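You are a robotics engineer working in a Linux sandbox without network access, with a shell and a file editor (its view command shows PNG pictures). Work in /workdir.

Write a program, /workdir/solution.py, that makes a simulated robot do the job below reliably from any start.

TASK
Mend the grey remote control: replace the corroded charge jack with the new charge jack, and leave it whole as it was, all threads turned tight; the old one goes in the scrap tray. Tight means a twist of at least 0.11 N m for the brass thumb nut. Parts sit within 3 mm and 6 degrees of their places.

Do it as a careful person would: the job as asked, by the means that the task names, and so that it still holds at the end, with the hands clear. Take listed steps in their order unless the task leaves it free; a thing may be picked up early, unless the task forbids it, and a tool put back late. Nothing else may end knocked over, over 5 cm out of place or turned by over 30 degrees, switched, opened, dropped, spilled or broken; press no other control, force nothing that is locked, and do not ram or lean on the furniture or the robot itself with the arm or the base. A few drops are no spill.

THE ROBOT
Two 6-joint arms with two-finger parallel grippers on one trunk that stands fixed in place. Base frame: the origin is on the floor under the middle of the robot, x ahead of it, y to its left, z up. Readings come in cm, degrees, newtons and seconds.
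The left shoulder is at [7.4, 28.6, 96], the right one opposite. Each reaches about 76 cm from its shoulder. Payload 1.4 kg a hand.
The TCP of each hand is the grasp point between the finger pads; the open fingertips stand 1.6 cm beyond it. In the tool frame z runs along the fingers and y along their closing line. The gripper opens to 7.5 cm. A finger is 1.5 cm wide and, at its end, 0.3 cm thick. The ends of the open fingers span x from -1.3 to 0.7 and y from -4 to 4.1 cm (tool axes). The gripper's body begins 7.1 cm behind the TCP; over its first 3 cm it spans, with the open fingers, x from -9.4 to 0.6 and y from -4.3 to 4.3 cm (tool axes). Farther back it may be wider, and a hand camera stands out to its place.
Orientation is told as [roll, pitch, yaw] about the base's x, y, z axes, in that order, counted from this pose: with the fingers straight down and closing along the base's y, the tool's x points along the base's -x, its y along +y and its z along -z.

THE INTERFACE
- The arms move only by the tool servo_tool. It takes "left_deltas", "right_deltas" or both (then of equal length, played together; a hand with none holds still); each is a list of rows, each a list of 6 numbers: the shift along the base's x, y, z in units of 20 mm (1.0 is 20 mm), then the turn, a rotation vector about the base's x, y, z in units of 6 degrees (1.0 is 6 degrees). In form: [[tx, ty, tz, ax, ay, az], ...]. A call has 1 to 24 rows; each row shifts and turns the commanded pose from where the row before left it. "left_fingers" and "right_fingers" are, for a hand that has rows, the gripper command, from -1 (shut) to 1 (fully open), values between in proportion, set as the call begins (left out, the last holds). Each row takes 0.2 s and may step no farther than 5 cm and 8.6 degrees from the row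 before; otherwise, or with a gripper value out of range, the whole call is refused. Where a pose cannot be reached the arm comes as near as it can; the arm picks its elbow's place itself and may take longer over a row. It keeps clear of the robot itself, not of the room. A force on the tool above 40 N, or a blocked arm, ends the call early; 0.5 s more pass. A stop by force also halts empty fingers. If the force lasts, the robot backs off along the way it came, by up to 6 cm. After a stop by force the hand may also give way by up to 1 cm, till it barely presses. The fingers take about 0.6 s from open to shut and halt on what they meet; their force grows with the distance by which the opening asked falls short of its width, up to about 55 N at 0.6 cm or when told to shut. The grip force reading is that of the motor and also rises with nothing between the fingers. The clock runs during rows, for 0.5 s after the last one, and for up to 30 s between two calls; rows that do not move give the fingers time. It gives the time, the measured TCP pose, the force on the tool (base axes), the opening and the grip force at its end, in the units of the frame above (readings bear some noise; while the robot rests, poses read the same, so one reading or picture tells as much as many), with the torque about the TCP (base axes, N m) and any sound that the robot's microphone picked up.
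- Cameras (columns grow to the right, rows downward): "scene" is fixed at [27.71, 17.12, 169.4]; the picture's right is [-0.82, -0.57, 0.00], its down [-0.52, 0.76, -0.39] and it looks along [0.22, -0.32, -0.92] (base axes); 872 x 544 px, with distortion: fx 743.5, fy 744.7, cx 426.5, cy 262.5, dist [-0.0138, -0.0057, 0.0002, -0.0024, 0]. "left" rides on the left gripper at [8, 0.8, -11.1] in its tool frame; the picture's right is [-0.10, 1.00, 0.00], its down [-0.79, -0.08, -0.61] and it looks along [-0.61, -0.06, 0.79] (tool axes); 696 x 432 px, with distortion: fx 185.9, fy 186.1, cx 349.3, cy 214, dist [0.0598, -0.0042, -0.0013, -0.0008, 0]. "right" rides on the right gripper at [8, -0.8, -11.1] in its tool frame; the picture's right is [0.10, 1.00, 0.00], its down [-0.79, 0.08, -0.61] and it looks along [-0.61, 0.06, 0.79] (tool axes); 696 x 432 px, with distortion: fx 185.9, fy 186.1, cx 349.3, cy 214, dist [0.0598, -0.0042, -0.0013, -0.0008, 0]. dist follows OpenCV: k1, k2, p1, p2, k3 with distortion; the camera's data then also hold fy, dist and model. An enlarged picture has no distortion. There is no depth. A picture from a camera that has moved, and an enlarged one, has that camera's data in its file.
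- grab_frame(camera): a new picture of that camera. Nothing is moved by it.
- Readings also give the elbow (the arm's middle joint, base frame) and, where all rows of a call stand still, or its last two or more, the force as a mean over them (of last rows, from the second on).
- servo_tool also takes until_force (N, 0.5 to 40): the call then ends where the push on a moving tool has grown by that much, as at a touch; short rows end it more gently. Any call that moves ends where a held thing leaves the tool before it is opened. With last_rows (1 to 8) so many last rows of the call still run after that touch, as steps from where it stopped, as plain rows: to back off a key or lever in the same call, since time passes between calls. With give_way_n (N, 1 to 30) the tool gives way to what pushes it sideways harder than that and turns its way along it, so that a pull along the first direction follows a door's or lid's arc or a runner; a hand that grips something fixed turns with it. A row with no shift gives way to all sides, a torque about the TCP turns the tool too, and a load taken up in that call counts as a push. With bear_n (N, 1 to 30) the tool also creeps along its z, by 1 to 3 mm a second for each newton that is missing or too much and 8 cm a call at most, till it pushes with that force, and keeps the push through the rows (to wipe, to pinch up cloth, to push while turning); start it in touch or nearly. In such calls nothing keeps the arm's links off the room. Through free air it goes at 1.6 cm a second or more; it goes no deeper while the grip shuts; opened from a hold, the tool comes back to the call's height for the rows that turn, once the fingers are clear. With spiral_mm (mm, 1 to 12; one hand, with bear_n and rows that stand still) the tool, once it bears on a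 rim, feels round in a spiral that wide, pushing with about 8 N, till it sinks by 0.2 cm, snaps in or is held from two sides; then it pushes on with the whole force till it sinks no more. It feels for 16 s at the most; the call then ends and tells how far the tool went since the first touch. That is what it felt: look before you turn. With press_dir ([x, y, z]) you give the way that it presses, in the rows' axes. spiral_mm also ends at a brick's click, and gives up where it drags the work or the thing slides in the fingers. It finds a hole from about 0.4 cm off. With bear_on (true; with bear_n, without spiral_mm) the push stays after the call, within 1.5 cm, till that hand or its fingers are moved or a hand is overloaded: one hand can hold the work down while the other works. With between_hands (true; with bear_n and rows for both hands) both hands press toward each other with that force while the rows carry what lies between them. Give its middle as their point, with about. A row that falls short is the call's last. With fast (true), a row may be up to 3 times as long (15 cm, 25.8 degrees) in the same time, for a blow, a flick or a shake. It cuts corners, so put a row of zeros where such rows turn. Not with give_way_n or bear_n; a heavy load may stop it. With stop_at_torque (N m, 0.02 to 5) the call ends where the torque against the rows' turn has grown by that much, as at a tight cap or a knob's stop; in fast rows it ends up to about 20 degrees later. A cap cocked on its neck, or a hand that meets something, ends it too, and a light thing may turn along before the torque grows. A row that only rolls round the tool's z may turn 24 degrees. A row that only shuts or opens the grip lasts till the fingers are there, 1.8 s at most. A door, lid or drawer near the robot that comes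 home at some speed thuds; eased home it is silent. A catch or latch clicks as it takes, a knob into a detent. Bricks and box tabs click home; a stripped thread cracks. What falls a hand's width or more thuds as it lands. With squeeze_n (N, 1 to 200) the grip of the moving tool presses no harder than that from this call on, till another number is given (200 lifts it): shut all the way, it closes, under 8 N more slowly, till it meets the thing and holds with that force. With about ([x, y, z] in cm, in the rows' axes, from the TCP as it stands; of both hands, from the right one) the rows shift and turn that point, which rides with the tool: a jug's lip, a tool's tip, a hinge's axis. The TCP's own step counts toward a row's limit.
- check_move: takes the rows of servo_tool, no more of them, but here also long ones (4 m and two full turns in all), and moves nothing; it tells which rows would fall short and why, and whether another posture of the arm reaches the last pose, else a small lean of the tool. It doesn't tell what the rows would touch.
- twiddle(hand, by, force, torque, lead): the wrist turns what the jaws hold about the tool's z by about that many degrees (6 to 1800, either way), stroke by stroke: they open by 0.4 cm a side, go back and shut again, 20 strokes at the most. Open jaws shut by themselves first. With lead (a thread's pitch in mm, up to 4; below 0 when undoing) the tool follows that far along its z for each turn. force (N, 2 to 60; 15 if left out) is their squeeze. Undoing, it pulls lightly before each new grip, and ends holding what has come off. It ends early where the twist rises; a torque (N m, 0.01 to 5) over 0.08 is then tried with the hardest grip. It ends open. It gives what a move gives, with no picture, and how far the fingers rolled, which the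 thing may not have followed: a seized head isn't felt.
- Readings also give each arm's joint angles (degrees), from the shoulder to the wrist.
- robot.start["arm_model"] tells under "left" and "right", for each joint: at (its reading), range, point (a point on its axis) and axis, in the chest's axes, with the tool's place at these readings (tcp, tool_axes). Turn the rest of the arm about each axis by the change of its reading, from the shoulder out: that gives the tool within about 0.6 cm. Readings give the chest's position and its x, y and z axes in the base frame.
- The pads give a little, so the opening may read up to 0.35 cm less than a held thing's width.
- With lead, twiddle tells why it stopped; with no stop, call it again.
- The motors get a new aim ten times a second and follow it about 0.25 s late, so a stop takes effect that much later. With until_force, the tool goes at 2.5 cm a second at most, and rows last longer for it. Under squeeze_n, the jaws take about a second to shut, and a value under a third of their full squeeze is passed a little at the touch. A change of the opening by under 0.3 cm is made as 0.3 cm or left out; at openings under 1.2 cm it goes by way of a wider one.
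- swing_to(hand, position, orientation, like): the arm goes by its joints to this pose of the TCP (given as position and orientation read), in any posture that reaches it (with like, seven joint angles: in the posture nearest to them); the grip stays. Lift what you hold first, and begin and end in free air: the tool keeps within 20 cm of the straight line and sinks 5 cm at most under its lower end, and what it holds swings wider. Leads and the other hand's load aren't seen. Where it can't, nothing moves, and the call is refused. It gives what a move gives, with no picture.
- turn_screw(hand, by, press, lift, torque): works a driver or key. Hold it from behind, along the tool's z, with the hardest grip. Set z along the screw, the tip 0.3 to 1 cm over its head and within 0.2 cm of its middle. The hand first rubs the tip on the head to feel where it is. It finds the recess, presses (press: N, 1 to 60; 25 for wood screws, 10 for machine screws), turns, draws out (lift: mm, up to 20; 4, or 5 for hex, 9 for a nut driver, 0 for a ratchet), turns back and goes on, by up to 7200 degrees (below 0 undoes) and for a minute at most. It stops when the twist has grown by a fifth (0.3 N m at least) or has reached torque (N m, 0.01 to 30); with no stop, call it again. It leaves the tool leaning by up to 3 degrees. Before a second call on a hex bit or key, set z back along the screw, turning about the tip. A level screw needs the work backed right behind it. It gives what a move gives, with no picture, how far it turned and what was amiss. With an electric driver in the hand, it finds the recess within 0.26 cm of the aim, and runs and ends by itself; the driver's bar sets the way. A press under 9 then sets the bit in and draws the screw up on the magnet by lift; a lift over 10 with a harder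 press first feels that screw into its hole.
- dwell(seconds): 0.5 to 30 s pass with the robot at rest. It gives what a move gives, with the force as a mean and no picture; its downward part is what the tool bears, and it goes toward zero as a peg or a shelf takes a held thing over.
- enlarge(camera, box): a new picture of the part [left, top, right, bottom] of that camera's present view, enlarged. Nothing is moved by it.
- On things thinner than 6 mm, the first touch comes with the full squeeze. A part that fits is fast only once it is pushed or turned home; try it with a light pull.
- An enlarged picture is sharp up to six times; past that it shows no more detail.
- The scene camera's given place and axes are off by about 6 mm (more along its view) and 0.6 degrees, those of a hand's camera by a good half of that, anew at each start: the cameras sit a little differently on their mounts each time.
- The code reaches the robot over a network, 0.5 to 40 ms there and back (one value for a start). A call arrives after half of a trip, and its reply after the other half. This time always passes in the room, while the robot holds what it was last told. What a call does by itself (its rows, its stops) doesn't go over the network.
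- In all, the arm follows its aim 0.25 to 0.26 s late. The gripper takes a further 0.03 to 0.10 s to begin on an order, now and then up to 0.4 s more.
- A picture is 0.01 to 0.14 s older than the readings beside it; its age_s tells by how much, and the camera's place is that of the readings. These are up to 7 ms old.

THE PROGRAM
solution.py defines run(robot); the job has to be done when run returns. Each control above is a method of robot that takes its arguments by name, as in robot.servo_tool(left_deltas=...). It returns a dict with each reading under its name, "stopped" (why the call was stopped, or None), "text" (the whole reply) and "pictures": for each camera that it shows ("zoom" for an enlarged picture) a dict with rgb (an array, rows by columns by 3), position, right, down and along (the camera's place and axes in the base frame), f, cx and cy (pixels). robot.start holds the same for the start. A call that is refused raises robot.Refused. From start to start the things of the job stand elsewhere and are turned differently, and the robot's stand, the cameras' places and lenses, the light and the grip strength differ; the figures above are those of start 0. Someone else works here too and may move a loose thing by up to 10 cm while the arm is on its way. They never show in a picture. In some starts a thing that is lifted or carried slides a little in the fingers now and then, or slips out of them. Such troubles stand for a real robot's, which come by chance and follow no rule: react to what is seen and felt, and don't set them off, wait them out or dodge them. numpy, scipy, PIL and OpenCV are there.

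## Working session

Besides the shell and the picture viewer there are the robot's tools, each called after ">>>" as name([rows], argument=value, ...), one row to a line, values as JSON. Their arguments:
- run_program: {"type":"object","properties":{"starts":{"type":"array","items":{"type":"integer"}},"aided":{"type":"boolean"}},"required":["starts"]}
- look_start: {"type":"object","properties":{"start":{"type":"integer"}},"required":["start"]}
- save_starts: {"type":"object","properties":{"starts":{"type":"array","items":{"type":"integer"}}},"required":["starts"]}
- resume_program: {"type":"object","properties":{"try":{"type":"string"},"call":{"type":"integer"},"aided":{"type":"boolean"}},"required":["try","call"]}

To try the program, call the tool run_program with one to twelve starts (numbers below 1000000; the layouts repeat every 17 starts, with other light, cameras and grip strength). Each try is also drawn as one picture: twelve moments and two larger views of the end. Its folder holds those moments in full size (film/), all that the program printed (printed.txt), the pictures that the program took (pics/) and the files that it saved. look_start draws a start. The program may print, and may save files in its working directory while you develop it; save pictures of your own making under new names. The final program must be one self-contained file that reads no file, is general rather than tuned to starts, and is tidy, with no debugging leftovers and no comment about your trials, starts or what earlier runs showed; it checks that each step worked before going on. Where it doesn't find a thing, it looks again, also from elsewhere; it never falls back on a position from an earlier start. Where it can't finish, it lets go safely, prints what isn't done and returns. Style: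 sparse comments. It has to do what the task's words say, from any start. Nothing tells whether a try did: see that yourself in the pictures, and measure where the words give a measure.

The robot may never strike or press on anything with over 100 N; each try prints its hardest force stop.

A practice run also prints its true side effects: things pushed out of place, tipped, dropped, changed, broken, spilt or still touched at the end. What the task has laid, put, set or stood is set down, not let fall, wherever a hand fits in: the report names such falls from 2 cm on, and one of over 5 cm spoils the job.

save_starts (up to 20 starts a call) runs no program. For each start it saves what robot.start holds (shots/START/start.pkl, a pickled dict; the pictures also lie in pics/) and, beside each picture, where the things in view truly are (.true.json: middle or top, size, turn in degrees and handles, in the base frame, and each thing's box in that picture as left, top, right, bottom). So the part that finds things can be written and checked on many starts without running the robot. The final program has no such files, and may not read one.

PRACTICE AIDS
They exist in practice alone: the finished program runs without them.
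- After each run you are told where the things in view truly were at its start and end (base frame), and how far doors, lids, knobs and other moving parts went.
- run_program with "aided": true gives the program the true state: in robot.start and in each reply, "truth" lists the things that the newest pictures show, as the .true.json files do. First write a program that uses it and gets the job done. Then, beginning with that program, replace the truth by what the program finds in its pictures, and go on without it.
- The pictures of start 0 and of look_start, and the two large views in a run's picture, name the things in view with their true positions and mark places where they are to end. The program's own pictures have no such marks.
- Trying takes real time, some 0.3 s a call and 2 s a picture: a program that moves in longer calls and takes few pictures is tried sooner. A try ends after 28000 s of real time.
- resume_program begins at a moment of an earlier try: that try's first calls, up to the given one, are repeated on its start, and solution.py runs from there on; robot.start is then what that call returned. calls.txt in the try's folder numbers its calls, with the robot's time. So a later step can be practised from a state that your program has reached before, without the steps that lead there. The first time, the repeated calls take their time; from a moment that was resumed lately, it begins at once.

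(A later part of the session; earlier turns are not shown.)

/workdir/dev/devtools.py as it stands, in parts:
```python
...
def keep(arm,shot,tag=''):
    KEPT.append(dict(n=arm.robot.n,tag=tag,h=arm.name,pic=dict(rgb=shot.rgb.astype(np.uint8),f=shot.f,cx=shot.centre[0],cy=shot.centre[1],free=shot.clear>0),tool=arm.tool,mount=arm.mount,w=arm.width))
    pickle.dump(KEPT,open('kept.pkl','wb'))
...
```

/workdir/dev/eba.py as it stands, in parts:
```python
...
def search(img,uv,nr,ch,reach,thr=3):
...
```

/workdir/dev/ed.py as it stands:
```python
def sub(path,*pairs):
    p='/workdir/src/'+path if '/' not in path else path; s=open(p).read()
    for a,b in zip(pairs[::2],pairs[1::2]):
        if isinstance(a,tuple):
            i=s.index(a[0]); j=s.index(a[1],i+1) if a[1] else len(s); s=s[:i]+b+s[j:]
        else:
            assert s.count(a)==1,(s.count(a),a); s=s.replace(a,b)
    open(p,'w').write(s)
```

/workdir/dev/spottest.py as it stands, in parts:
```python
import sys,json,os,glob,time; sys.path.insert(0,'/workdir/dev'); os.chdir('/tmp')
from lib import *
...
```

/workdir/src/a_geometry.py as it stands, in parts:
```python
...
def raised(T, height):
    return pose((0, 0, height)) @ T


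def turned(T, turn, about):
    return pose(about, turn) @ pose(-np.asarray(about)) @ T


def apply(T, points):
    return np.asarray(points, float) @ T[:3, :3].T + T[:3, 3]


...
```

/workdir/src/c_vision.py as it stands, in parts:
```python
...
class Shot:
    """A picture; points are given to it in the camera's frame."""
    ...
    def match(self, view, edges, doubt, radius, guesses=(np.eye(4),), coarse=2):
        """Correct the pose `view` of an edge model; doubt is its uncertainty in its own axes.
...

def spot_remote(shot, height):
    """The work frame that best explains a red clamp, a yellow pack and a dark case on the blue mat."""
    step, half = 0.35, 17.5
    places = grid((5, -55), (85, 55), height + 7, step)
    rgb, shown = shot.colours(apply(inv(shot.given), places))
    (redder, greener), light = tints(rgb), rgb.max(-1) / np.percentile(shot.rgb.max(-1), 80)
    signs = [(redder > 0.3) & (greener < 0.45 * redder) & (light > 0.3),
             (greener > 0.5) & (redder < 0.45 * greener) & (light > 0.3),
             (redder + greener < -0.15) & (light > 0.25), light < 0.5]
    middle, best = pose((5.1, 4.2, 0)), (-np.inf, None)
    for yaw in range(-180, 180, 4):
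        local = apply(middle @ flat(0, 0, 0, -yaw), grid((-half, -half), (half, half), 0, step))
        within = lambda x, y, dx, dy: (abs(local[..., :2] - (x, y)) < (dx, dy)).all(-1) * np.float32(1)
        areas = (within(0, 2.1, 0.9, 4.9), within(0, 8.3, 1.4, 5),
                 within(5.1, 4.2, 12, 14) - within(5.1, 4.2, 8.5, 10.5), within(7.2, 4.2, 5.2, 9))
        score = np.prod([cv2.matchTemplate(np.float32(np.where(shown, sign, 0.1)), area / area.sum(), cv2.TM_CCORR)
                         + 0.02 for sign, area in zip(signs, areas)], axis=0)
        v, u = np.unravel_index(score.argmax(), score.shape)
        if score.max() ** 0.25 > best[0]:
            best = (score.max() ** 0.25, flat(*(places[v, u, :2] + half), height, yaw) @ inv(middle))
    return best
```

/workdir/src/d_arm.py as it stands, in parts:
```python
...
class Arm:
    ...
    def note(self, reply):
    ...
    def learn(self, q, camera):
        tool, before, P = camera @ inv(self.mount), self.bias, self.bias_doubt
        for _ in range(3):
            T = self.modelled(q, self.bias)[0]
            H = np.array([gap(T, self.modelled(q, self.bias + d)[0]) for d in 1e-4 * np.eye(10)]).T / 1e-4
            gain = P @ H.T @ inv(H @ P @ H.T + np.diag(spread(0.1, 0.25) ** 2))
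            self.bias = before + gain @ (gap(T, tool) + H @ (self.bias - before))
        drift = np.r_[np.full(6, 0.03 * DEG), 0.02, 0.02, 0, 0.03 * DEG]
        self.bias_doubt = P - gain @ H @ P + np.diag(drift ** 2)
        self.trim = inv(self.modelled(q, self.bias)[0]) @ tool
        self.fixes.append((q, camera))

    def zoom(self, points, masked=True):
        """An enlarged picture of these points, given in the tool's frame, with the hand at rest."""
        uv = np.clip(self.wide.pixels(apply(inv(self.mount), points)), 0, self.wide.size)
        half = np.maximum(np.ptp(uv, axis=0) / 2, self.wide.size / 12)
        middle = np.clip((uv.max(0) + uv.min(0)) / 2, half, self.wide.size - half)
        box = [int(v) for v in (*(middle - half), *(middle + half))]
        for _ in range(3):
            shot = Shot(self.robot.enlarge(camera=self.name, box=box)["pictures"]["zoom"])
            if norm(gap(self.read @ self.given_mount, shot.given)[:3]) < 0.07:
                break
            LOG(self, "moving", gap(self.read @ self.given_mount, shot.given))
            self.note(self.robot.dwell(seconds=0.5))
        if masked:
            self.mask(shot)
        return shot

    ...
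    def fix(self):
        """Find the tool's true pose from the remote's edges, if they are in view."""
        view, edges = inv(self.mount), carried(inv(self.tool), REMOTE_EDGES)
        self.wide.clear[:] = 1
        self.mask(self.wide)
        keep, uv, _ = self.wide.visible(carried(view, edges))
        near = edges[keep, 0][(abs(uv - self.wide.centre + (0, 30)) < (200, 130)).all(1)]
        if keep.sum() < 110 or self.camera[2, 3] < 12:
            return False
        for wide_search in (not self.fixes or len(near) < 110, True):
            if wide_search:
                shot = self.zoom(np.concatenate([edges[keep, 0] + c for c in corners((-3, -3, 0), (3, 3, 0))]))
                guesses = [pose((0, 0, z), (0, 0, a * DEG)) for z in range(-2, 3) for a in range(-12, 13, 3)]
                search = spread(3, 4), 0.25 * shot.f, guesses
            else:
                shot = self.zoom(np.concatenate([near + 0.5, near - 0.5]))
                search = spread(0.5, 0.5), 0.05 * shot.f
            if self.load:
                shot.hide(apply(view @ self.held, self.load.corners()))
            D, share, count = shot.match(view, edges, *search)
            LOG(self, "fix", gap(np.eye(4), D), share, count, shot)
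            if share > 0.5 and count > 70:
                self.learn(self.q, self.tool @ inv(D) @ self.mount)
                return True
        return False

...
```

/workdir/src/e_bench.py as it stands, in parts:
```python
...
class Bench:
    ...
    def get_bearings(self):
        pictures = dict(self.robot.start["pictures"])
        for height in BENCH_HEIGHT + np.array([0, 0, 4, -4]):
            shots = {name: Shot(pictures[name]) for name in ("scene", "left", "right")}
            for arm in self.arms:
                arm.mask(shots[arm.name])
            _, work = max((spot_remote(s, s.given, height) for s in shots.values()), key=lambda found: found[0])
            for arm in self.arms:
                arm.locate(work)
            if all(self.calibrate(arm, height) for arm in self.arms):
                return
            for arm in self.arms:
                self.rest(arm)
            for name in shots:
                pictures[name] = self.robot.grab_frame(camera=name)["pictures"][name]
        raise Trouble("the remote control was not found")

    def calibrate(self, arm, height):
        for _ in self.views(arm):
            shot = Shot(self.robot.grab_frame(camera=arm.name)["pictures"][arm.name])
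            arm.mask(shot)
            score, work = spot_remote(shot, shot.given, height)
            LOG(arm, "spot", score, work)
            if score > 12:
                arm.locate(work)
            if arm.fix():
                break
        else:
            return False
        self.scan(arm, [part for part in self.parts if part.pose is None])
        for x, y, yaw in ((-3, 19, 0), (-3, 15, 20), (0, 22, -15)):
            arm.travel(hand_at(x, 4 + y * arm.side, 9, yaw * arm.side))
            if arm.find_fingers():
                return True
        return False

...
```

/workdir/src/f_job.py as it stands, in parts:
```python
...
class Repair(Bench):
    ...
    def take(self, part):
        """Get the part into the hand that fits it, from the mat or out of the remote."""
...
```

```bash
cd /workdir && cat > /tmp/e9.py <<'EOF'
import sys; sys.path.insert(0,'/workdir/dev')
from ed import sub
sub('d_arm.py',
('        for _ in range(3):\n            shot = Shot(self.robot.enl','        if masked:'),
'''        take = lambda: Shot(self.robot.enlarge(camera=self.name, box=box)["pictures"]["zoom"])
        shot = take()
        if norm(gap(self.read @ self.given_mount, shot.given)[:3]) > 0.08:
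            LOG(self, "moving", gap(self.read @ self.given_mount, shot.given))
            self.note(self.robot.dwell(seconds=0.5))
            shot = take()
            self.given_mount = inv(self.read) @ shot.given
''',
'''            LOG(self, "fix", gap(np.eye(4), D), share, count, shot)
            if share > 0.5 and count > 70:
''','''            for _ in range(3 if wide_search else share < 0.65):
                tilts = [raised(turned(D, (a * DEG, b * DEG, 0), apply(D, edges[:, 0].mean(0))), z / 6)
                         for a, b, z in itertools.product((-4, 0, 4), repeat=3)]
                again = shot.match(view, edges, search[0], 0.06 * shot.f, tilts)
                if again[1] > share + 0.02:
                    D, share, count = again
            LOG(self, "fix", gap(np.eye(4), D), share, count, shot)
            if share > 0.5 and count > (120 if self.fixes else 220):
''',
'''        if keep.sum() < 110 or''','''        if keep.sum() < 150 or''',
'''len(near) < 110''','''len(near) < 170''')
sub('e_bench.py',
('    VIEWS = ','\n\n'),'''    VIEWS = [(3, 13, 17, 0), (-1, 15, 14, 10), (-2, 10, 16, -35), (10, 16, 15, -60), (-4, 3, 15, -80), (12, 18, 17, 0)]''',
'spot_remote(s, s.given, height)','spot_remote(s, height)',
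'spot_remote(shot, shot.given, height)','spot_remote(shot, height)',
'''            if score > 12:''','''            if score > 0.36 and (score > 0.45 or norm(apply(arm.to_work, work[:3, 3])) < 12):''')
EOF
python /tmp/e9.py; for s in 7 8; do echo == $s; awk '/===== 5/{f=1} /===== 6/{f=0} f' runs/041_start$s/log.txt | grep -E "hover| in |load|TROUBLE|snap|-33\)|-18\)" | cut -c1-150; done; for s in 6 10 11 12; do echo == $s; awk '/===== 5/{f=1} /===== 6/{f=0} f' runs/041_start$s/log.txt | grep -E "hover| in |snap" | cut -c1-150; done
```

```text
== 7
262 l load [-0.10 0.04 0.12 0.18 -0.25 -0.09] 0.80 52 [2.29 19.33 1.39 -0.56 -0.58 -91.79] T(2.50 19.27 1.50 y-92 t1)
266 l load [-0.07 -0.01 0.11 0.09 -0.33 0.00] 0.89 58 [0.26 21.97 1.81 -0.29 -0.53 0.13] T(0.40 21.87 2.00 y-0 t0)
291 l load [-0.02 0.01 0.10 0.09 -1.05 0.07] 0.84 51 [-0.09 22.24 1.29 -1.47 1.01 -0.18] T(-0.10 22.27 1.20 y-0 t1)
296 l load [-0.17 -0.01 0.24 -0.10 -0.87 0.05] 0.89 54 [0.39 11.63 6.67 -5.39 -4.28 0.10] T(0.30 11.87 6.80 y-0 t5)
333 l hover [0.30 12.02 4.38 -0.27 -6.59 0.32] T(0.20 12.07 4.40 y1 t7)
337 l in [-0.42 12.22 3.70 -0.01 0.41 -0.01] T(-0.40 12.27 3.70 y-0 t1)
344 l drive [-0.17 -0.03 -0.24 -0.40 0.01 -0.08] (0, 0, -18) [-2.10 1.40 13.10] 1.36 
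349 l drive [-0.44 -0.02 -0.83 -0.08 0.69 -0.21] (0, 0, -33) [-0.30 0.20 26.20] 1.36 
TROUBLE the new jack does not snap home
358 l load [-0.06 -0.01 -0.00 0.01 -2.12 -0.08] 0.95 58 [0.15 21.91 2.14 -2.13 -0.18 0.07] T(0.00 22.07 2.30 y-0 t1)
375 l load [-0.16 0.00 0.20 -0.11 -1.47 0.09] 0.84 51 [0.13 21.94 1.32 -2.61 -0.07 0.06] T(0.00 22.17 1.50 y-0 t0)
380 l load [-0.04 -0.01 0.07 -0.09 0.11 0.05] 0.90 55 [0.15 11.69 6.92 -4.71 -3.57 -0.01] T(0.10 11.77 7.00 y-0 t4)
394 l hover [0.35 12.00 4.35 -0.10 -6.45 0.27] T(0.30 11.97 4.40 y1 t7)
398 l in [-0.34 12.17 3.76 0.12 0.65 0.20] T(-0.30 12.17 3.80 y-0 t2)
405 l drive [-0.21 -0.02 -0.51 0.31 0.58 -0.21] (0, 0, -18) [-2.30 3.00 20.10] 1.39 
410 l drive [-0.57 0.08 -1.54 1.04 1.55 -0.39] (0, 0, -33) [2.30 -2.30 32.80] 1.36 
TROUBLE the new jack does not snap home
419 l load [-0.14 -0.01 0.17 0.03 -1.83 -0.03] 0.90 54 [-0.06 21.81 1.80 -1.86 0.24 -0.17] T(0.00 21.97 2.20 y-0 t1)
438 l load [-0.05 -0.00 0.00 -0.16 -1.43 0.11] 0.93 57 [-0.14 21.96 1.30 -2.80 0.88 0.07] T(-0.10 22.17 1.60 y-0 t0)
443 l load [0.05 0.00 -0.04 -0.09 0.97 0.14] 0.90 55 [0.30 11.92 6.89 -3.46 -3.69 -0.37] T(0.30 11.97 6.90 y-0 t4)
452 l hover [0.36 11.99 4.31 -0.10 -6.97 0.37] T(0.30 12.07 4.40 y1 t7)
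456 l in [-0.61 12.18 3.67 0.44 0.77 0.05] T(-0.60 12.27 3.80 y-0 t2)
463 l drive [-0.20 -0.07 -0.28 -0.20 0.21 -0.23] (0, 0, -18) [0.70 -2.40 14.20] 1.41 
468 l drive [-0.53 0.01 -0.86 0.22 0.88 -0.37] (0, 0, -33) [-1.60 1.00 26.10] 1.41 
TROUBLE the new jack does not snap home
479 l load [-0.06 -0.00 -0.01 -0.02 -3.24 -0.05] 0.97 59 [-0.04 21.78 2.31 -3.45 -0.02 -0.02] T(-0.30 22.07 2.60 y-0 t1)
499 l load [-0.04 -0.00 0.03 0.07 -1.32 -0.13] 0.93 57 [0.16 21.92 1.31 -2.61 0.19 -0.05] T(-0.10 22.27 1.50 y-0 t0)
509 l load [0.01 0.00 0.00 -0.03 0.44 -0.00] 0.92 56 [0.11 11.78 7.03 -4.39 -3.58 0.05] T(0.10 11.97 7.10 y-0 t4)
529 l hover [0.40 11.99 4.27 0.23 -6.93 -0.28] T(0.30 12.07 4.30 y-0 t7)
533 l in [-0.01 12.18 3.40 -0.20 0.01 0.17] T(0.00 12.37 3.50 y-0 t2)
540 l drive [-0.09 -0.18 -0.29 -0.31 -0.18 -0.25] (0, 0, -18) [3.20 -3.40 13.60] 1.36 
541 l drive [-0.10 -0.13 -0.46 -0.31 -0.08 -0.27] (0, 0, -21) [-0.90 1.60 16.60] 1.36 snap
== 8
298 l load [-0.04 -0.03 0.05 -0.09 -0.35 0.05] 0.72 44 [3.49 17.59 1.25 -0.41 0.77 138.94] T(3.60 17.67 1.20 y139 t0)
302 l load [-0.05 -0.01 0.07 -0.12 -0.04 0.09] 0.85 51 [0.04 21.95 2.04 0.14 -0.03 59.94] T(0.20 21.77 2.20 y60 t1)
319 l load [-0.14 0.01 0.20 -0.18 -0.94 0.14] 0.89 55 [0.45 21.11 1.16 -1.67 0.43 59.04] T(0.10 21.77 1.60 y60 t0)
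324 l load [-0.01 -0.00 0.02 -0.10 -0.03 0.10] 0.87 54 [0.44 12.20 7.12 0.03 -1.35 0.53] T(0.40 12.47 7.40 y-0 t2)
354 l hover [0.24 11.98 4.50 -1.33 -8.27 -0.05] T(0.10 12.07 4.50 y-0 t8)
358 l in [-0.14 12.19 3.73 0.08 0.51 0.30] T(-0.10 12.27 3.70 y-0 t2)
365 l drive [-0.37 0.04 -0.30 0.04 0.58 -0.23] (0, 0, -18) [3.80 -2.90 15.50] 1.41 
370 l drive [-0.81 0.15 -0.88 0.29 1.34 -0.42] (0, 0, -33) [-0.20 -1.60 25.10] 1.41 
TROUBLE the new jack does not snap home
379 l load [-0.04 -0.00 0.00 0.02 -1.97 -0.00] 1.00 62 [-0.21 22.05 1.86 -1.87 0.68 0.07] T(-0.50 21.97 2.10 y-0 t1)
394 l load [-0.15 0.00 0.19 -0.10 -1.20 0.22] 0.94 58 [-0.10 22.02 1.22 -2.00 0.28 -0.56] T(-0.40 21.97 1.50 y-1 t0)
399 l load [0.00 0.00 0.01 -0.09 0.26 0.05] 0.92 57 [0.14 11.51 6.93 -3.46 -4.88 -0.20] T(0.10 11.57 7.00 y-1 t5)
417 l hover [0.28 11.99 4.20 -0.77 -7.57 0.01] T(0.20 11.97 4.20 y-0 t7)
421 l in [-0.32 12.06 3.70 0.02 0.16 -0.11] T(-0.30 12.07 3.70 y-0 t0)
428 l drive [-0.32 0.01 -0.44 0.13 0.38 -0.20] (0, 0, -18) [3.00 -3.30 16.70] 1.41 
433 l drive [-0.83 0.15 -1.45 0.83 1.58 -0.41] (0, 0, -33) [2.80 -3.00 29.50] 1.41 
TROUBLE the new jack does not snap home
441 l load [-0.16 -0.01 0.12 -0.07 -3.12 0.07] 0.97 59 [-0.06 21.72 2.17 -3.28 -0.23 -0.19] T(-0.20 21.97 2.50 y-0 t1)
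458 l load [-0.14 0.01 0.17 -0.14 -1.07 0.08] 0.97 60 [0.10 21.83 1.26 -2.03 -0.28 -0.49] T(-0.10 22.07 1.50 y-0 t1)
463 l load [0.03 0.00 -0.02 -0.16 0.67 0.19] 0.94 58 [0.11 12.01 6.67 -2.84 -4.32 -0.12] T(0.10 12.07 6.70 y-0 t5)
475 l hover [0.28 11.99 4.43 -0.43 -6.50 -0.17] T(0.20 12.07 4.40 y-0 t7)
479 l in [-0.37 12.27 3.73 -0.04 0.66 0.16] T(-0.40 12.37 3.70 y-0 t1)
486 l drive [-0.39 0.06 -0.23 0.14 0.57 -0.24] (0, 0, -18) [-2.90 0.70 12.60] 1.41 
491 l drive [-0.75 0.15 -0.78 0.51 1.41 -0.37] (0, 0, -33) [-2.70 1.80 23.90] 1.41 
TROUBLE the new jack does not snap home
500 l load [-0.15 -0.01 0.16 -0.06 -2.64 0.08] 0.95 58 [0.09 21.69 1.89 -2.74 -0.12 -0.19] T(0.00 21.97 2.30 y-0 t0)
518 l load [0.03 0.00 0.05 -0.12 -0.86 0.27] 0.95 59 [0.20 22.07 1.02 -1.96 0.34 -1.47] T(0.00 22.17 1.40 y-2 t0)
522 l load [0.00 0.00 0.00 -0.01 0.63 0.07] 0.89 55 [0.22 11.75 7.22 0.19 -0.14 -0.11] T(0.20 11.87 7.30 y-0 t2)
535 l hover [0.26 12.06 4.17 0.03 -6.87 -0.19] T(0.20 12.17 4.30 y-0 t8)
539 l in [-0.04 12.13 3.35 -0.12 0.46 0.21] T(0.00 12.27 3.40 y-0 t2)
545 l drive [-0.14 -0.05 -0.29 -0.22 -0.27 -0.12] (0, 0, -15) [-1.60 2.80 8.00] 1.41 snap
== 6
287 l hover [0.30 11.91 4.21 -0.34 -6.55 -0.08] T(0.10 11.87 4.20 y-0 t7)
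291 l in [-0.01 12.27 3.46 0.09 -0.26 0.42] T(-0.10 12.27 3.40 y1 t2)
299 l drive [-0.05 -0.09 -0.24 -0.10 0.20 -0.14] (0, 0, -21) [0.20 0.20 21.30] 1.36 snap
== 10
462 l hover [0.31 11.93 4.31 -0.36 -7.25 0.53] T(0.20 11.97 4.30 y1 t7)
466 l in [-0.02 12.23 3.46 -0.21 0.07 -0.15] T(0.00 12.27 3.40 y-0 t2)
472 l drive [-0.00 0.06 -0.29 0.30 -0.19 -0.02] (0, 0, -15) [-5.00 3.90 10.40] 1.37 snap
== 11
323 l hover [0.28 12.00 4.32 -0.11 -6.80 -0.32] T(0.10 12.17 4.40 y-0 t8)
327 l in [-0.02 12.23 3.42 0.15 -0.12 0.03] T(-0.10 12.27 3.40 y1 t2)
332 l drive [0.07 -0.14 -0.31 -0.40 -0.32 -0.25] (0, 0, -12) [1.80 -1.90 13.60] 1.38 snap
== 12
323 l hover [0.25 11.99 4.26 -0.17 -6.39 -0.08] T(0.10 11.97 4.20 y1 t7)
327 l in [-0.01 12.34 3.53 0.34 -0.16 -0.32] T(-0.10 12.27 3.40 y-0 t2)
334 l drive [-0.02 -0.05 -0.26 -0.10 -0.09 -0.08] (0, 0, -18) [1.20 -1.00 18.20] 1.40 snap
```

```bash
cd /workdir && for a in "7 333" "7 394" "7 452" "7 529" "8 354" "8 417" "8 535" "6 287" "10 462"; do set -- $a; awk -v n=$2 '$1>n && $1<=n+4 && ($3=="drive"||$3=="fix")' runs/041_start$1/log.txt | cut -c1-100; echo; done; awk '$1>=297 && $1<=333' runs/041_start7/log.txt | cut -c1-130 | head -24
```

```text
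334 l drive [-0.03 0.04 -0.05 -0.21 -0.06 -0.03] (0, 1, 0) [0.70 -3.20 7.10] 1.41 
335 l drive [-0.21 -0.20 0.43 -0.69 -0.05 -0.21] (-3, 1, 0) [5.70 -7.10 0.20] 1.41 
336 l drive [-0.46 0.18 0.41 -0.08 0.85 -0.14] (-1, 0.5, -1) [-6.60 6.00 2.10] 1.41 
337 l fix [0.25 -0.05 0.25 0.45 -0.07 0.05] 0.61 157

395 l drive [0.10 0.01 0.01 -0.03 0.16 0.22] (0, 1, 0) [-0.30 -2.10 7.70] 1.41 
396 l drive [-0.22 -0.24 0.59 -0.62 0.08 -0.14] (-3, 1, 0) [6.70 -5.80 0.10] 1.41 
397 l drive [-0.23 0.06 0.53 0.09 0.99 0.17] (-1, 0.5, -1) [-2.40 3.40 3.80] 1.41 
398 l fix [0.18 0.08 0.20 0.34 -0.03 -0.03] 0.66 162

453 l drive [0.03 0.00 0.23 -0.22 -0.14 0.20] (0, 1, 0) [0.20 -2.00 2.00] 1.41 
454 l drive [-0.17 -0.26 0.38 -0.71 -0.01 -0.20] (-3, 1, 0) [6.10 -5.20 -0.10] 1.41 
455 l drive [-0.55 0.16 0.43 0.33 1.12 0.09] (-1, 0.5, -1) [-5.90 5.30 2.00] 1.41 
456 l fix [0.28 0.03 0.19 0.35 -0.11 -0.10] 0.64 172

530 l drive [-0.08 -0.04 -0.04 0.12 -0.03 -0.13] (0, 1, 0) [0.60 -1.50 5.40] 1.41 
531 l drive [-0.24 -0.28 0.38 -0.47 -0.00 -0.41] (-3, 1, 0) [4.60 -6.10 -0.70] 1.41 
532 l drive [-0.16 0.13 0.14 -0.14 0.50 0.11] (-1, 0.5, -1) [-6.60 6.30 1.50] 1.41 
533 l fix [0.23 -0.16 0.23 0.50 0.06 -0.03] 0.65 149

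355 l drive [-0.05 0.03 0.02 -0.14 0.35 0.12] (0, 1, 0) [0.30 -0.90 1.40] 1.41 
356 l drive [-0.25 -0.29 0.38 -0.85 0.14 -0.28] (-3, 1, 0) [7.80 -6.00 0.90] 1.41 
357 l drive [-0.30 0.11 0.41 0.04 0.77 0.20] (-1, 0.5, -1) [-7.20 5.20 2.00] 1.41 
358 l fix [0.24 -0.18 0.27 0.27 -0.04 0.04] 0.69 161

418 l drive [0.05 0.09 0.35 -0.02 -0.17 0.16] (0, 1, 0) [-0.20 0.00 1.80] 1.41 
419 l drive [-0.23 -0.15 0.44 -0.61 -0.10 -0.21] (-3, 1, 0) [4.30 -2.20 -0.10] 1.41 
420 l drive [-0.40 0.07 0.48 0.01 0.45 -0.13] (-1, 0.5, -1) [-6.90 5.40 1.60] 1.41 
421 l fix [0.30 -0.08 0.15 0.29 -0.01 -0.06] 0.69 174

536 l drive [-0.11 -0.17 -0.09 -0.04 0.33 -0.03] (0, 1, 0) [0.00 -0.30 7.50] 1.43 
537 l drive [-0.23 -0.36 0.37 -1.06 0.16 -0.20] (-3, 1, 0) [3.60 -5.30 -0.40] 1.43 
538 l drive [-0.24 -0.03 0.13 -0.04 0.82 0.05] (-1, 0.5, -1) [-6.80 3.30 1.00] 1.43 
539 l fix [0.14 -0.21 0.19 0.38 0.09 0.06] 0.66 148

288 l drive [-0.21 0.01 0.01 0.37 0.54 0.06] (0, 1, 0) [-1.00 -0.80 3.10] 1.40 
289 l drive [-0.21 -0.16 0.42 -0.63 0.25 -0.18] (-3, 1, 0) [3.30 -3.30 1.20] 1.40 
290 l drive [-0.12 0.06 0.33 0.02 0.04 0.35] (-1, 0.5, -1) [-2.40 2.50 3.70] 1.40 
291 l fix [0.06 -0.10 0.11 0.31 -0.07 0.02] 0.70 123

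463 l drive [-0.14 0.12 0.03 0.19 0.09 0.08] (0, 1, 0) [-0.30 -0.90 2.10] 1.39 
464 l drive [-0.17 -0.07 0.43 -0.32 0.01 -0.21] (-3, 1, 0) [4.80 -4.30 1.10] 1.39 
465 l drive [0.04 0.09 0.39 -0.11 0.24 -0.19] (-1, 0.5, -1) [-3.00 2.50 2.70] 1.39 
466 l fix [0.12 0.05 0.03 0.18 0.10 -0.02] 0.67 149

297 l fix [-0.00 -0.00 0.00 -0.00 -0.00 -0.01] 0.69 238
298 l nudge [0.20 -0.31 0.19 1.42 1.11 0.08] [0.23 7.53 -13.79 11.19 0.38 0.28] [0.11 8.01 -14.40 11.46 0.22 0.10]
299 l nudge [-0.07 -0.16 -0.33 1.20 0.94 -0.27] [0.00 3.35 -6.93 4.15 0.00 0.13] [-0.11 2.94 -6.94 4.26 0.05 0.23]
300 l nudge [-0.03 0.06 0.21 1.10 0.84 -0.05] [0.22 0.41 0.00 -0.28 0.10 0.00] [0.18 1.13 -1.01 0.02 -0.01 -0.04]
301 l fix [-0.08 0.23 -0.11 -0.20 0.00 0.23] 0.70 232
302 l nudge [0.20 -0.25 0.59 0.49 0.54 -0.39] [0.00 -0.31 0.00 0.00 0.35 0.00] [-0.06 0.17 0.26 0.08 0.35 0.04]
303 l nudge [0.23 -0.19 0.26 0.72 0.71 0.07] [0.00 -0.70 0.00 0.00 -0.22 -0.63] [0.07 -0.58 0.41 -0.07 -0.08 -0.38]
304 l nudge [-0.14 0.13 -0.14 1.76 1.64 -0.07] [0.00 -0.27 0.00 -0.37 0.00 0.00] [-0.07 -0.84 0.79 -1.34 0.04 0.06]
305 l fix [0.08 -0.00 0.01 -0.01 0.01 -0.22] 0.73 248
306 l nudge [0.22 -0.11 0.36 0.82 0.84 0.07] [0.00 0.20 0.00 0.56 0.00 0.08] [0.07 0.28 0.60 0.37 0.01 0.15]
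307 l nudge [0.17 -0.12 0.27 0.83 1.03 0.13] [0.00 -0.42 0.00 0.00 0.11 -0.23] [-0.00 -0.16 0.13 -0.09 0.13 -0.09]
308 l nudge [-0.14 0.10 -0.67 1.28 1.67 0.48] [0.00 2.17 -4.86 2.93 0.00 0.00] [-0.02 1.13 -4.38 2.53 0.13 -0.40]
309 l fix [-0.10 0.11 -0.03 -0.13 0.03 0.43] 0.74 250
310 l nudge [0.51 -0.43 0.72 0.06 -0.15 0.34] [0.00 0.68 0.00 0.00 -0.21 -0.23] [-0.01 0.68 1.67 -0.32 -0.43 -0.21]
311 l nudge [0.12 -0.17 0.25 0.81 0.79 0.33] [0.00 0.00 -1.50 0.00 0.28 0.00] [-0.06 -0.30 -0.46 -0.42 0.21 -0.08]
312 l nudge [0.23 -0.24 0.21 0.59 0.61 0.28] [0.00 -0.32 0.00 0.00 -0.13 0.00] [0.05 0.05 -0.20 0.41 0.02 0.10]
313 l fix [0.03 -0.03 -0.03 0.03 -0.00 -0.21] 0.72 236
314 l nudge [-0.12 0.19 -0.46 1.71 1.63 0.14] [0.00 -0.24 0.00 -0.43 0.00 0.36] [-0.00 -0.64 -0.28 -0.59 0.02 0.34]
315 l nudge [0.18 -0.23 -0.01 0.77 0.79 0.16] [0.00 0.54 0.00 0.33 0.00 0.06] [-0.05 -0.03 1.03 0.25 -0.03 -0.06]
316 l nudge [0.11 -0.14 0.02 1.06 0.89 -0.18] [0.00 0.00 0.00 -0.56 0.00 0.17] [-0.04 -0.14 0.37 -0.54 -0.07 0.31]
317 l go [0.12 -0.15 0.11 -0.16 -0.28 -0.14] 
318 l fix [0.08 -0.30 0.07 0.16 0.03 -0.21] 0.65 182
319 l nudge [-0.10 0.08 -0.03 0.32 -0.50 -0.12] [0.00 0.00 0.00 0.00 -0.46 0.38] [-0.05 0.14 -0.39 0.14 -0.59 0.23]
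320 l nudge [0.14 -0.23 -0.00 -0.31 -0.95 -0.31] [0.00 0.00 0.00 0.25 0.00 0.08] [0.01 -0.08 0.18 0.67 0.09 0.19]
```

```bash
cd /workdir && grep -E "onstud|onpin" runs/041_start8/log.txt | cut -c1-100 | head -16;  awk '$1>=632 && $1<=640' runs/041_start8/log.txt | grep -E "drive|fix" | cut -c1-100; for s in 6 7 10 11 12; do grep -E "onpin" runs/041_start$s/log.txt | cut -c1-100; done; echo; awk '$1>=228 && $1<=240 || $1>=346 && $1<=354' runs/041_start10/log.txt | cut -c1-140;echo; awk '$1>=258 && $1<=272' runs/041_start12/log.txt | cut -c1-130; grep -h "(0, 8, -22)" runs/041_*/log.txt | cut -c1-100
```

```text
634 r onstud [0.18 0.08 7.96 -0.03 -0.48 -0.09] T(0.20 -0.03 8.12 y-0 t1)
636 r onpin [0.36 0.20 7.94 0.25 -0.89 0.12] T(0.40 0.07 8.02 y-0 t1)
638 r onpin [0.31 0.20 7.93 0.33 -0.85 2.68] T(0.31 0.07 8.02 y3 t1)
640 r onpin [0.32 0.18 7.92 0.18 -1.01 -3.01] T(0.39 0.07 7.92 y-3 t2)
642 r onpin [0.36 0.25 7.90 0.46 -1.04 5.82] T(0.42 0.18 7.92 y6 t2)
644 r onpin [0.46 0.21 7.86 0.24 -1.48 -5.83] T(0.48 0.08 7.92 y-6 t3)
690 r onstud [0.16 0.09 7.93 0.04 -0.48 0.07] T(0.20 -0.03 8.02 y-0 t1)
692 r onpin [0.23 0.16 7.90 0.24 -0.80 0.02] T(0.30 0.07 8.02 y-0 t1)
694 r onpin [0.17 0.17 7.88 0.34 -0.62 2.57] T(0.21 0.07 7.92 y3 t2)
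696 r onpin [0.25 0.18 7.85 0.21 -0.94 -3.09] T(0.29 0.07 7.92 y-3 t3)
698 r onpin [0.28 0.22 7.85 0.34 -0.90 5.65] T(0.32 0.08 7.92 y6 t3)
700 r onpin [0.30 0.18 7.83 0.10 -1.25 -5.91] T(0.28 0.08 7.92 y-6 t4)
750 r onstud [0.05 0.10 7.87 -0.09 -0.14 -0.00] T(0.10 -0.03 8.02 y-0 t1)
752 r onpin [0.00 0.15 6.84 0.02 0.10 0.01] T(0.00 0.07 7.02 y-0 t1)
784 r onstud [-0.05 0.00 7.89 -0.08 0.00 0.20] T(0.00 -0.03 7.90 y33 t0)
632 r fix [-0.04 0.04 -0.02 -0.04 0.04 -0.08] 0.81 324
634 r fix [0.02 -0.03 0.02 -0.03 -0.11 0.07] 0.81 318
635 r drive [0.34 0.26 0.71 0.28 -0.87 0.22] (0, 0, -1) [3.20 1.50 10.60] 1.72 
636 r fix [-0.02 -0.00 0.24 -0.04 -0.03 -0.09] 0.81 317
637 r drive [0.22 0.18 0.89 0.41 -0.75 -0.27] (0, 0, -1) [2.10 0.90 11.70] 1.72 
638 r fix [0.01 0.07 0.04 -0.09 -0.04 -0.03] 0.81 323
639 r drive [0.35 0.05 0.92 -0.11 -1.10 -0.34] (0, 0, -1) [-1.90 0.80 18.10] 1.72 
640 r fix [0.12 -0.08 -0.03 0.16 0.23 0.30] 0.80 301
376 r onpin [-0.00 0.01 6.93 0.17 0.03 0.00] T(-0.10 -0.03 7.02 y-0 t0)
617 r onpin [-0.09 0.02 6.83 0.11 -0.02 0.06] T(-0.10 -0.13 6.92 y-0 t0)
575 r onpin [-0.08 0.01 6.81 0.07 0.32 -0.02] T(-0.10 -0.03 6.92 y-0 t1)
457 r onpin [-0.09 0.08 6.62 0.20 0.38 -0.63] T(-0.04 -0.13 6.72 y-1 t2)
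423 r onpin [-0.07 0.00 6.76 -0.06 0.08 0.10] T(-0.10 -0.13 6.83 y-0 t1)

228 r fix [-0.07 0.10 0.05 -0.10 0.07 -0.00] 0.77 285
229 r go [-0.05 -0.02 -0.08 -0.01 0.14 0.11] 
230 r STOP stopped in row 9 (right hand): the force on the tool passed its limit at 40 N (the readings are from after the stop); the command
231 r anchor [0.02 -0.01 0.01 -0.00 -0.10 -0.10] 
232 r drive [0.03 0.09 0.10 0.40 -0.16 0.16] (0, 0, 0) [0.10 -0.70 0.10] 0.00 
233 r go [0.16 0.01 0.14 0.14 -0.57 0.05] 
234 r go [0.14 -0.03 0.08 -0.06 -0.36 -0.03] 
237 r anchor [0.00 0.00 0.00 0.00 -0.00 0.00] 
238 r travel [-0.03 0.05 -0.21 -0.06 0.53 -0.01] 
239 l fix [0.09 -0.13 -0.08 0.02 -0.10 -0.07] 0.68 237
240 l go [-0.03 -0.05 1.08 -0.10 -0.09 -0.06] 
346 l drive [0.06 0.05 0.17 -0.09 -0.01 -0.11] [-2.50 3.25 16.00] [2.80 -2.30 -12.20] 1.37 
347 l drive [1.21 -1.07 7.85 -5.30 -5.05 -0.01] [-2.82 3.66 18.00] [1.60 -0.90 -0.80] 1.37 pop
348 r drive [-0.07 0.18 0.05 0.70 1.08 0.17] (0, 0, 0) [-0.40 -1.30 5.90] 0.00 
349 r go [-0.06 0.03 0.09 0.26 0.17 -0.01] 
350 r go [0.23 -0.18 0.15 -0.11 -0.62 -0.01] 
353 r anchor [0.02 0.03 -0.02 -0.00 -0.00 0.00] 
354 r travel [0.17 -0.11 -0.03 -0.02 0.18 -0.06] 
354 l park corroded jack [0.00 22.00 0.00 0.00 0.00 0.00]

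258 l sight corroded jack [-5.40 22.83 0.61 0.01 -0.05 -0.14] 0.86 1.00 T(-5.60 23.07 0.40 y-0 t0)
258 l choose 3.75 1.17 [6.45 17.08 2.66 -15.44 -10.85 13.26]
259 l anchor [-0.01 -0.01 0.00 -0.10 0.01 -0.00] 
261 l travel [-0.15 0.05 -0.30 0.12 0.55 -0.19] 
262 l fix [-0.33 0.14 0.18 0.26 0.27 -0.12] 0.40 152
263 l fix [-0.38 0.08 0.21 -0.79 -0.45 -0.63] 0.69 301
264 l sight new jack [6.66 16.63 0.26 -0.42 0.30 100.14] 0.80 1.00 T(6.80 16.67 0.00 y100 t0)
265 l go [0.13 0.02 0.14 0.08 -0.17 -0.07] 
266 l sight new jack [6.72 16.59 0.17 -0.66 0.43 100.08] 0.86 1.00 T(6.80 16.67 0.00 y100 t0)
267 l go [0.06 0.09 -0.06 0.13 -0.10 -0.08] 
268 l sight new jack [6.64 16.56 0.19 -0.80 0.47 100.16] 0.83 1.00 T(6.80 16.67 0.00 y100 t0)
269 l grip 0.00 0.00 
270 l grip 2.69 0.10 
272 l choose 3.75 1.13 [6.37 17.03 2.71 -15.79 -11.40 13.14]
281 r drive [-0.09 0.20 -0.31 -0.11 0.38 0.30] (0, 8, -22) [-0.80 -7.00 23.40] 0.00 
338 r drive [-0.25 0.17 -0.26 -0.09 1.12 0.33] (0, 8, -22) [-3.40 -6.70 23.20] 0.00 
199 r drive [-0.30 0.15 -0.45 0.06 0.92 0.20] (0, 8, -22) [-3.70 -6.00 23.30] 0.00 
240 r drive [-0.22 0.13 -0.35 -0.52 0.41 0.31] (0, 8, -22) [1.30 -4.90 18.50] 0.00 
189 r drive [-0.20 0.21 -0.40 -0.42 0.25 0.47] (0, 8, -22) [0.60 -6.90 20.40] 0.00 
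231 r drive [-0.27 0.10 -0.42 -0.28 -0.13 0.38] (0, 8, -22) [0.40 -6.10 21.40] 0.00 pop
179 r drive [-0.13 0.10 -0.26 -0.32 0.33 0.01] (0, 8, -22) [1.30 -3.80 16.30] 0.00 
219 r drive [-0.22 0.02 -0.29 -0.46 0.30 0.20] (0, 8, -22) [-0.90 -5.40 18.50] 0.00 
178 r drive [-0.29 0.11 -0.35 -0.07 0.69 0.27] (0, 8, -22) [-1.80 -7.30 21.70] 0.00 
224 r drive [-0.36 0.15 -0.32 -0.08 1.22 0.40] (0, 8, -22) [-2.20 -6.20 22.10] 0.00 
191 r drive [-0.20 0.34 -0.56 -0.01 0.32 -0.09] (0, 8, -22) [2.00 -6.30 21.00] 0.00 
259 r drive [-0.25 0.38 -0.51 -0.01 0.37 0.33] (0, 8, -22) [1.50 -4.60 18.70] 0.00 
```

```bash
cd /workdir && cat > dev/tw.sh <<'EOF'
#!/bin/bash
for f in "$@"; do echo == $f; grep -E " twist | done " $f/log.txt | sed 's/[][]//g' | awk '$3=="twist"{printf "%s(%.1f) ",$7,$8; t=1} $3=="done"{if(t) print "| done",$4,$7,$8; t=0}' | sed 's/0\././g'; done
EOF
chmod +x dev/tw.sh; dev/tw.sh runs/041_start7; dev/tw.sh runs/041_start{6,8,10,11,12} | awk '/==/{print; next} {print substr($0,length($0)>150?length($0)-150:1)}'
```

```text
== runs/041_start7
.02(.3) .08(.2) .07(.3) | done 7.68 7.70 y11
.05(.4) .05(.5) .03(.2) | done 7.37 7.40 y68
.07(.4) .08(.4) .05(.2) | done 7.34 7.30 y-93
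.07(.3) .10(.6) .08(.8) | done 7.30 7.30 y110
.00(.1) -.02(-.2) .07(.5) | done 7.30 7.30 y107
.03(.2) -.04(-.0) .07(.4) | done 7.30 7.30 y106
.02(.4) -.02(-.2) .07(.5) | done 7.30 7.30 y107
.07(.4) .04(-.1) .09(.5) | done 7.30 7.30 y106
.05(.4) -.04(.1) .03(.5) | done 7.30 7.30 y107
.02(.3) .02(.2) .09(.4) | done 7.30 7.30 y106
.02(.4) .07(.2) .11(.7) | done 7.30 7.30 y107
.04(.3) -.04(.1) .05(.4) | done 7.30 7.30 y107
.04(.4) -.01(.1) .05(.5) | done 7.30 7.30 y107
.11(.9) .06(.4) .07(.6) | done 7.30 7.30 y106
.08(.7) .01(-.1) .15(.6) .21(.7) .25(1.2) .27(1.4) .28(1.5) .33(1.8) .33(1.9) .42(2.4) | done 7.30 7.30 y94
== runs/041_start6
.04(-.1) .04(.3) .07(.0) | done 7.68 7.70 y-54
.02(.5) .09(.3) .02(.3) .05(.3) .08(.2) | done 7.38 7.40 y69
.10(.3) .07(.4) .07(.4) .03(.2) | done 7.35 7.30 y-107
.11(.4) .16(1.0) .22(1.1) .22(1.3) .25(1.3) .30(1.3) .31(1.8) .41(1.8) | done 7.31 7.30 y70
== runs/041_start8
.05(.0) .04(.1) .02(.2) | done 7.68 7.70 y-93
.07(.1) .08(.1) .04(.1) | done 7.38 7.40 y22
.08(-.1) .05(.2) .08(.1) | done 7.35 7.30 y-154
.14(.3) .17(.3) .17(.8) .20(1.0) .23(1.1) .29(1.4) .36(1.4) | done 7.31 7.30 y27
== runs/041_start10
.03(-.0) .06(.2) .07(-.0) | done 7.68 7.70 y-9
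.05(.5) .05(.5) .09(.7) | done 7.37 7.40 y49
.07(.5) .08(.2) .04(.3) | done 7.34 7.30 y-114
.07(.1) .15(.3) .12(.5) .17(.9) .23(1.0) .25(1.1) .28(1.2) .28(1.4) .35(1.5) | done 7.30 7.30 y95
== runs/041_start11
.06(-.0) .07(.2) .06(-.0) | done 7.68 7.70 y49
.08(-.0) .06(.1) .03(.4) | done 7.39 7.40 y-140
.07(.1) .05(.1) .08(.1) | done 7.36 7.30 y64
.08(.1) .03(-.0) .10(.3) | done 7.32 7.30 y-106
.24(1.0) .30(1.6) .30(1.9) .37(1.9) | done 7.30 7.30 y160
== runs/041_start12
.01(-.0) .04(-.1) .06(.1) | done 7.68 7.70 y-87
.09(.2) .07(-.1) .06(.3) .06(.1) | done 7.38 7.40 y31
.05(.1) .05(.1) .06(.2) | done 7.35 7.30 y-143
.06(.3) .15(.4) .13(.6) .19(.9) .18(.9) .22(.8) .29(1.5) .30(1.3) .25(1.3) .19(.7) .14(.4) .08(.1) .05(-.2) | done 7.31 7.30 y34
.31(1.4) .34(1.8) | done 7.30 7.30 y31
```

```bash
cd /workdir && awk '$1>=136 && $1<=156' runs/041_start4/log.txt | cut -c1-250; cat > dev/sighterr.py <<'EOF'
import re,sys,glob,numpy as np,collections
np.set_printoptions(precision=2,suppress=True)
E=collections.defaultdict(list)
for f in [g for a in sys.argv[1:] for g in glob.glob(f'/workdir/runs/{a}*/log.txt')]:
    fixed={'l':0,'r':0}
    for l in open(f):
        w=l.split()
        if len(w)<4: continue
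        if w[2]=='travel': fixed[w[1]]=0
        if w[2]=='fix' and float(w[-2])>.5 and int(w[-1])>120: fixed[w[1]]=1
        if w[2] in('sight','load') and 'T(' in l and int(w[0])>60:
            est=np.array(re.findall(r'\[(.*?)\]',l)[-1].split(),float); t=np.array(l.split('T(')[1].split()[:3],float)
            e=est[:3]-t
            if abs(e).max()<2: E[(' '.join(w[2:5]) if w[2]=='sight' else 'load '+w[1],fixed[w[1]])].append(e)
for k in sorted(E): a=np.array(E[k]); print(k,len(a),a.mean(0),a.std(0),abs(a).max(0))
EOF
python dev/sighterr.py 040 041
```

```text
136 r grip 1.64 53.10 
137 r undone 7.80 T(-0.10 -0.03 7.80 y102 t0)
138 r fix [-0.00 -0.05 -0.03 0.02 0.28 0.11] 0.83 338
139 r go [0.07 0.01 0.18 0.23 -0.44 -0.09] 
140 r fix [-0.01 -0.03 -0.00 -0.02 0.06 -0.10] 0.82 330
141 r go [0.07 0.03 0.20 0.14 -0.48 -0.00] 
141 r park thumb nut [-4.00 -16.00 0.00 0.00 0.00 0.00]
142 r anchor [0.00 -0.03 -0.01 0.00 0.00 -0.10] 
143 r STOP stopped in row 10 (right hand): the held thing left the tool; the commanded pose is now the measured one [0.30 -0.10 -0.80] 0.00 thud
144 r anchor [-0.02 0.06 0.00 0.00 -0.00 0.10] 
147 r anchor [0.00 0.00 0.00 -0.00 -0.00 -0.00] 
148 r travel [0.33 -0.05 0.22 -0.83 11.92 0.03] 
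149 r fix [0.05 -0.35 -0.08 0.53 0.01 0.17] 0.80 368
151 r sight thumb nut [-3.04 17.47 -0.08 -0.10 0.07 0.00] 0.19 0.83 T(-11.30 -9.73 -1.10 y91 t90)
152 r anchor [-0.03 0.03 0.00 0.00 -0.00 0.10] 
153 r travel [0.00 0.02 0.11 0.06 -0.34 0.24] 
154 r fix [0.06 0.13 -0.04 -0.27 0.11 0.03] 0.81 337
156 r sight thumb nut [-3.22 17.60 -0.02 0.01 -0.00 -0.00] 0.33 0.85 T(-11.30 -9.73 -1.10 y91 t90)
('load l', 0) 52 [ 0.    0.01 -0.1 ] [0.26 0.28 0.21] [0.91 1.4  0.77]
('load l', 1) 25 [ 0.05 -0.13 -0.07] [0.07 0.12 0.11] [0.21 0.54 0.41]
('load r', 0) 29 [-0.02 -0.   -0.19] [0.22 0.16 0.14] [0.4  0.41 0.61]
('load r', 1) 19 [ 0.01  0.12 -0.14] [0.18 0.09 0.14] [0.75 0.41 0.71]
('sight battery pack', 0) 25 [-0.02 -0.09 -0.05] [0.3  0.15 0.14] [0.89 0.46 0.43]
('sight battery pack', 1) 11 [ 0.   -0.08 -0.08] [0.14 0.13 0.17] [0.42 0.3  0.59]
('sight corroded jack', 0) 15 [0.04 0.14 0.12] [0.3  0.16 0.14] [0.79 0.38 0.41]
('sight new jack', 0) 58 [ 0.1   0.07 -0.02] [0.15 0.21 0.17] [0.35 0.61 0.5 ]
('sight new jack', 1) 18 [ 0.05 -0.06 -0.07] [0.18 0.14 0.39] [0.54 0.48 0.91]
('sight pack clamp', 0) 29 [ 0.    0.03 -0.16] [0.23 0.21 0.1 ] [0.43 0.42 0.37]
('sight pack clamp', 1) 15 [ 0.03  0.16 -0.19] [0.07 0.09 0.08] [0.2  0.31 0.42]
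('sight scrap tray', 0) 8 [-0.08 -0.56 -0.14] [0.3  0.14 0.19] [0.51 0.86 0.52]
('sight thumb nut', 0) 27 [-0.01 -0.1  -0.22] [0.22 0.11 0.14] [0.41 0.3  0.63]
('sight thumb nut', 1) 7 [-0.02  0.13 -0.12] [0.05 0.07 0.05] [0.13 0.24 0.2 ]
```

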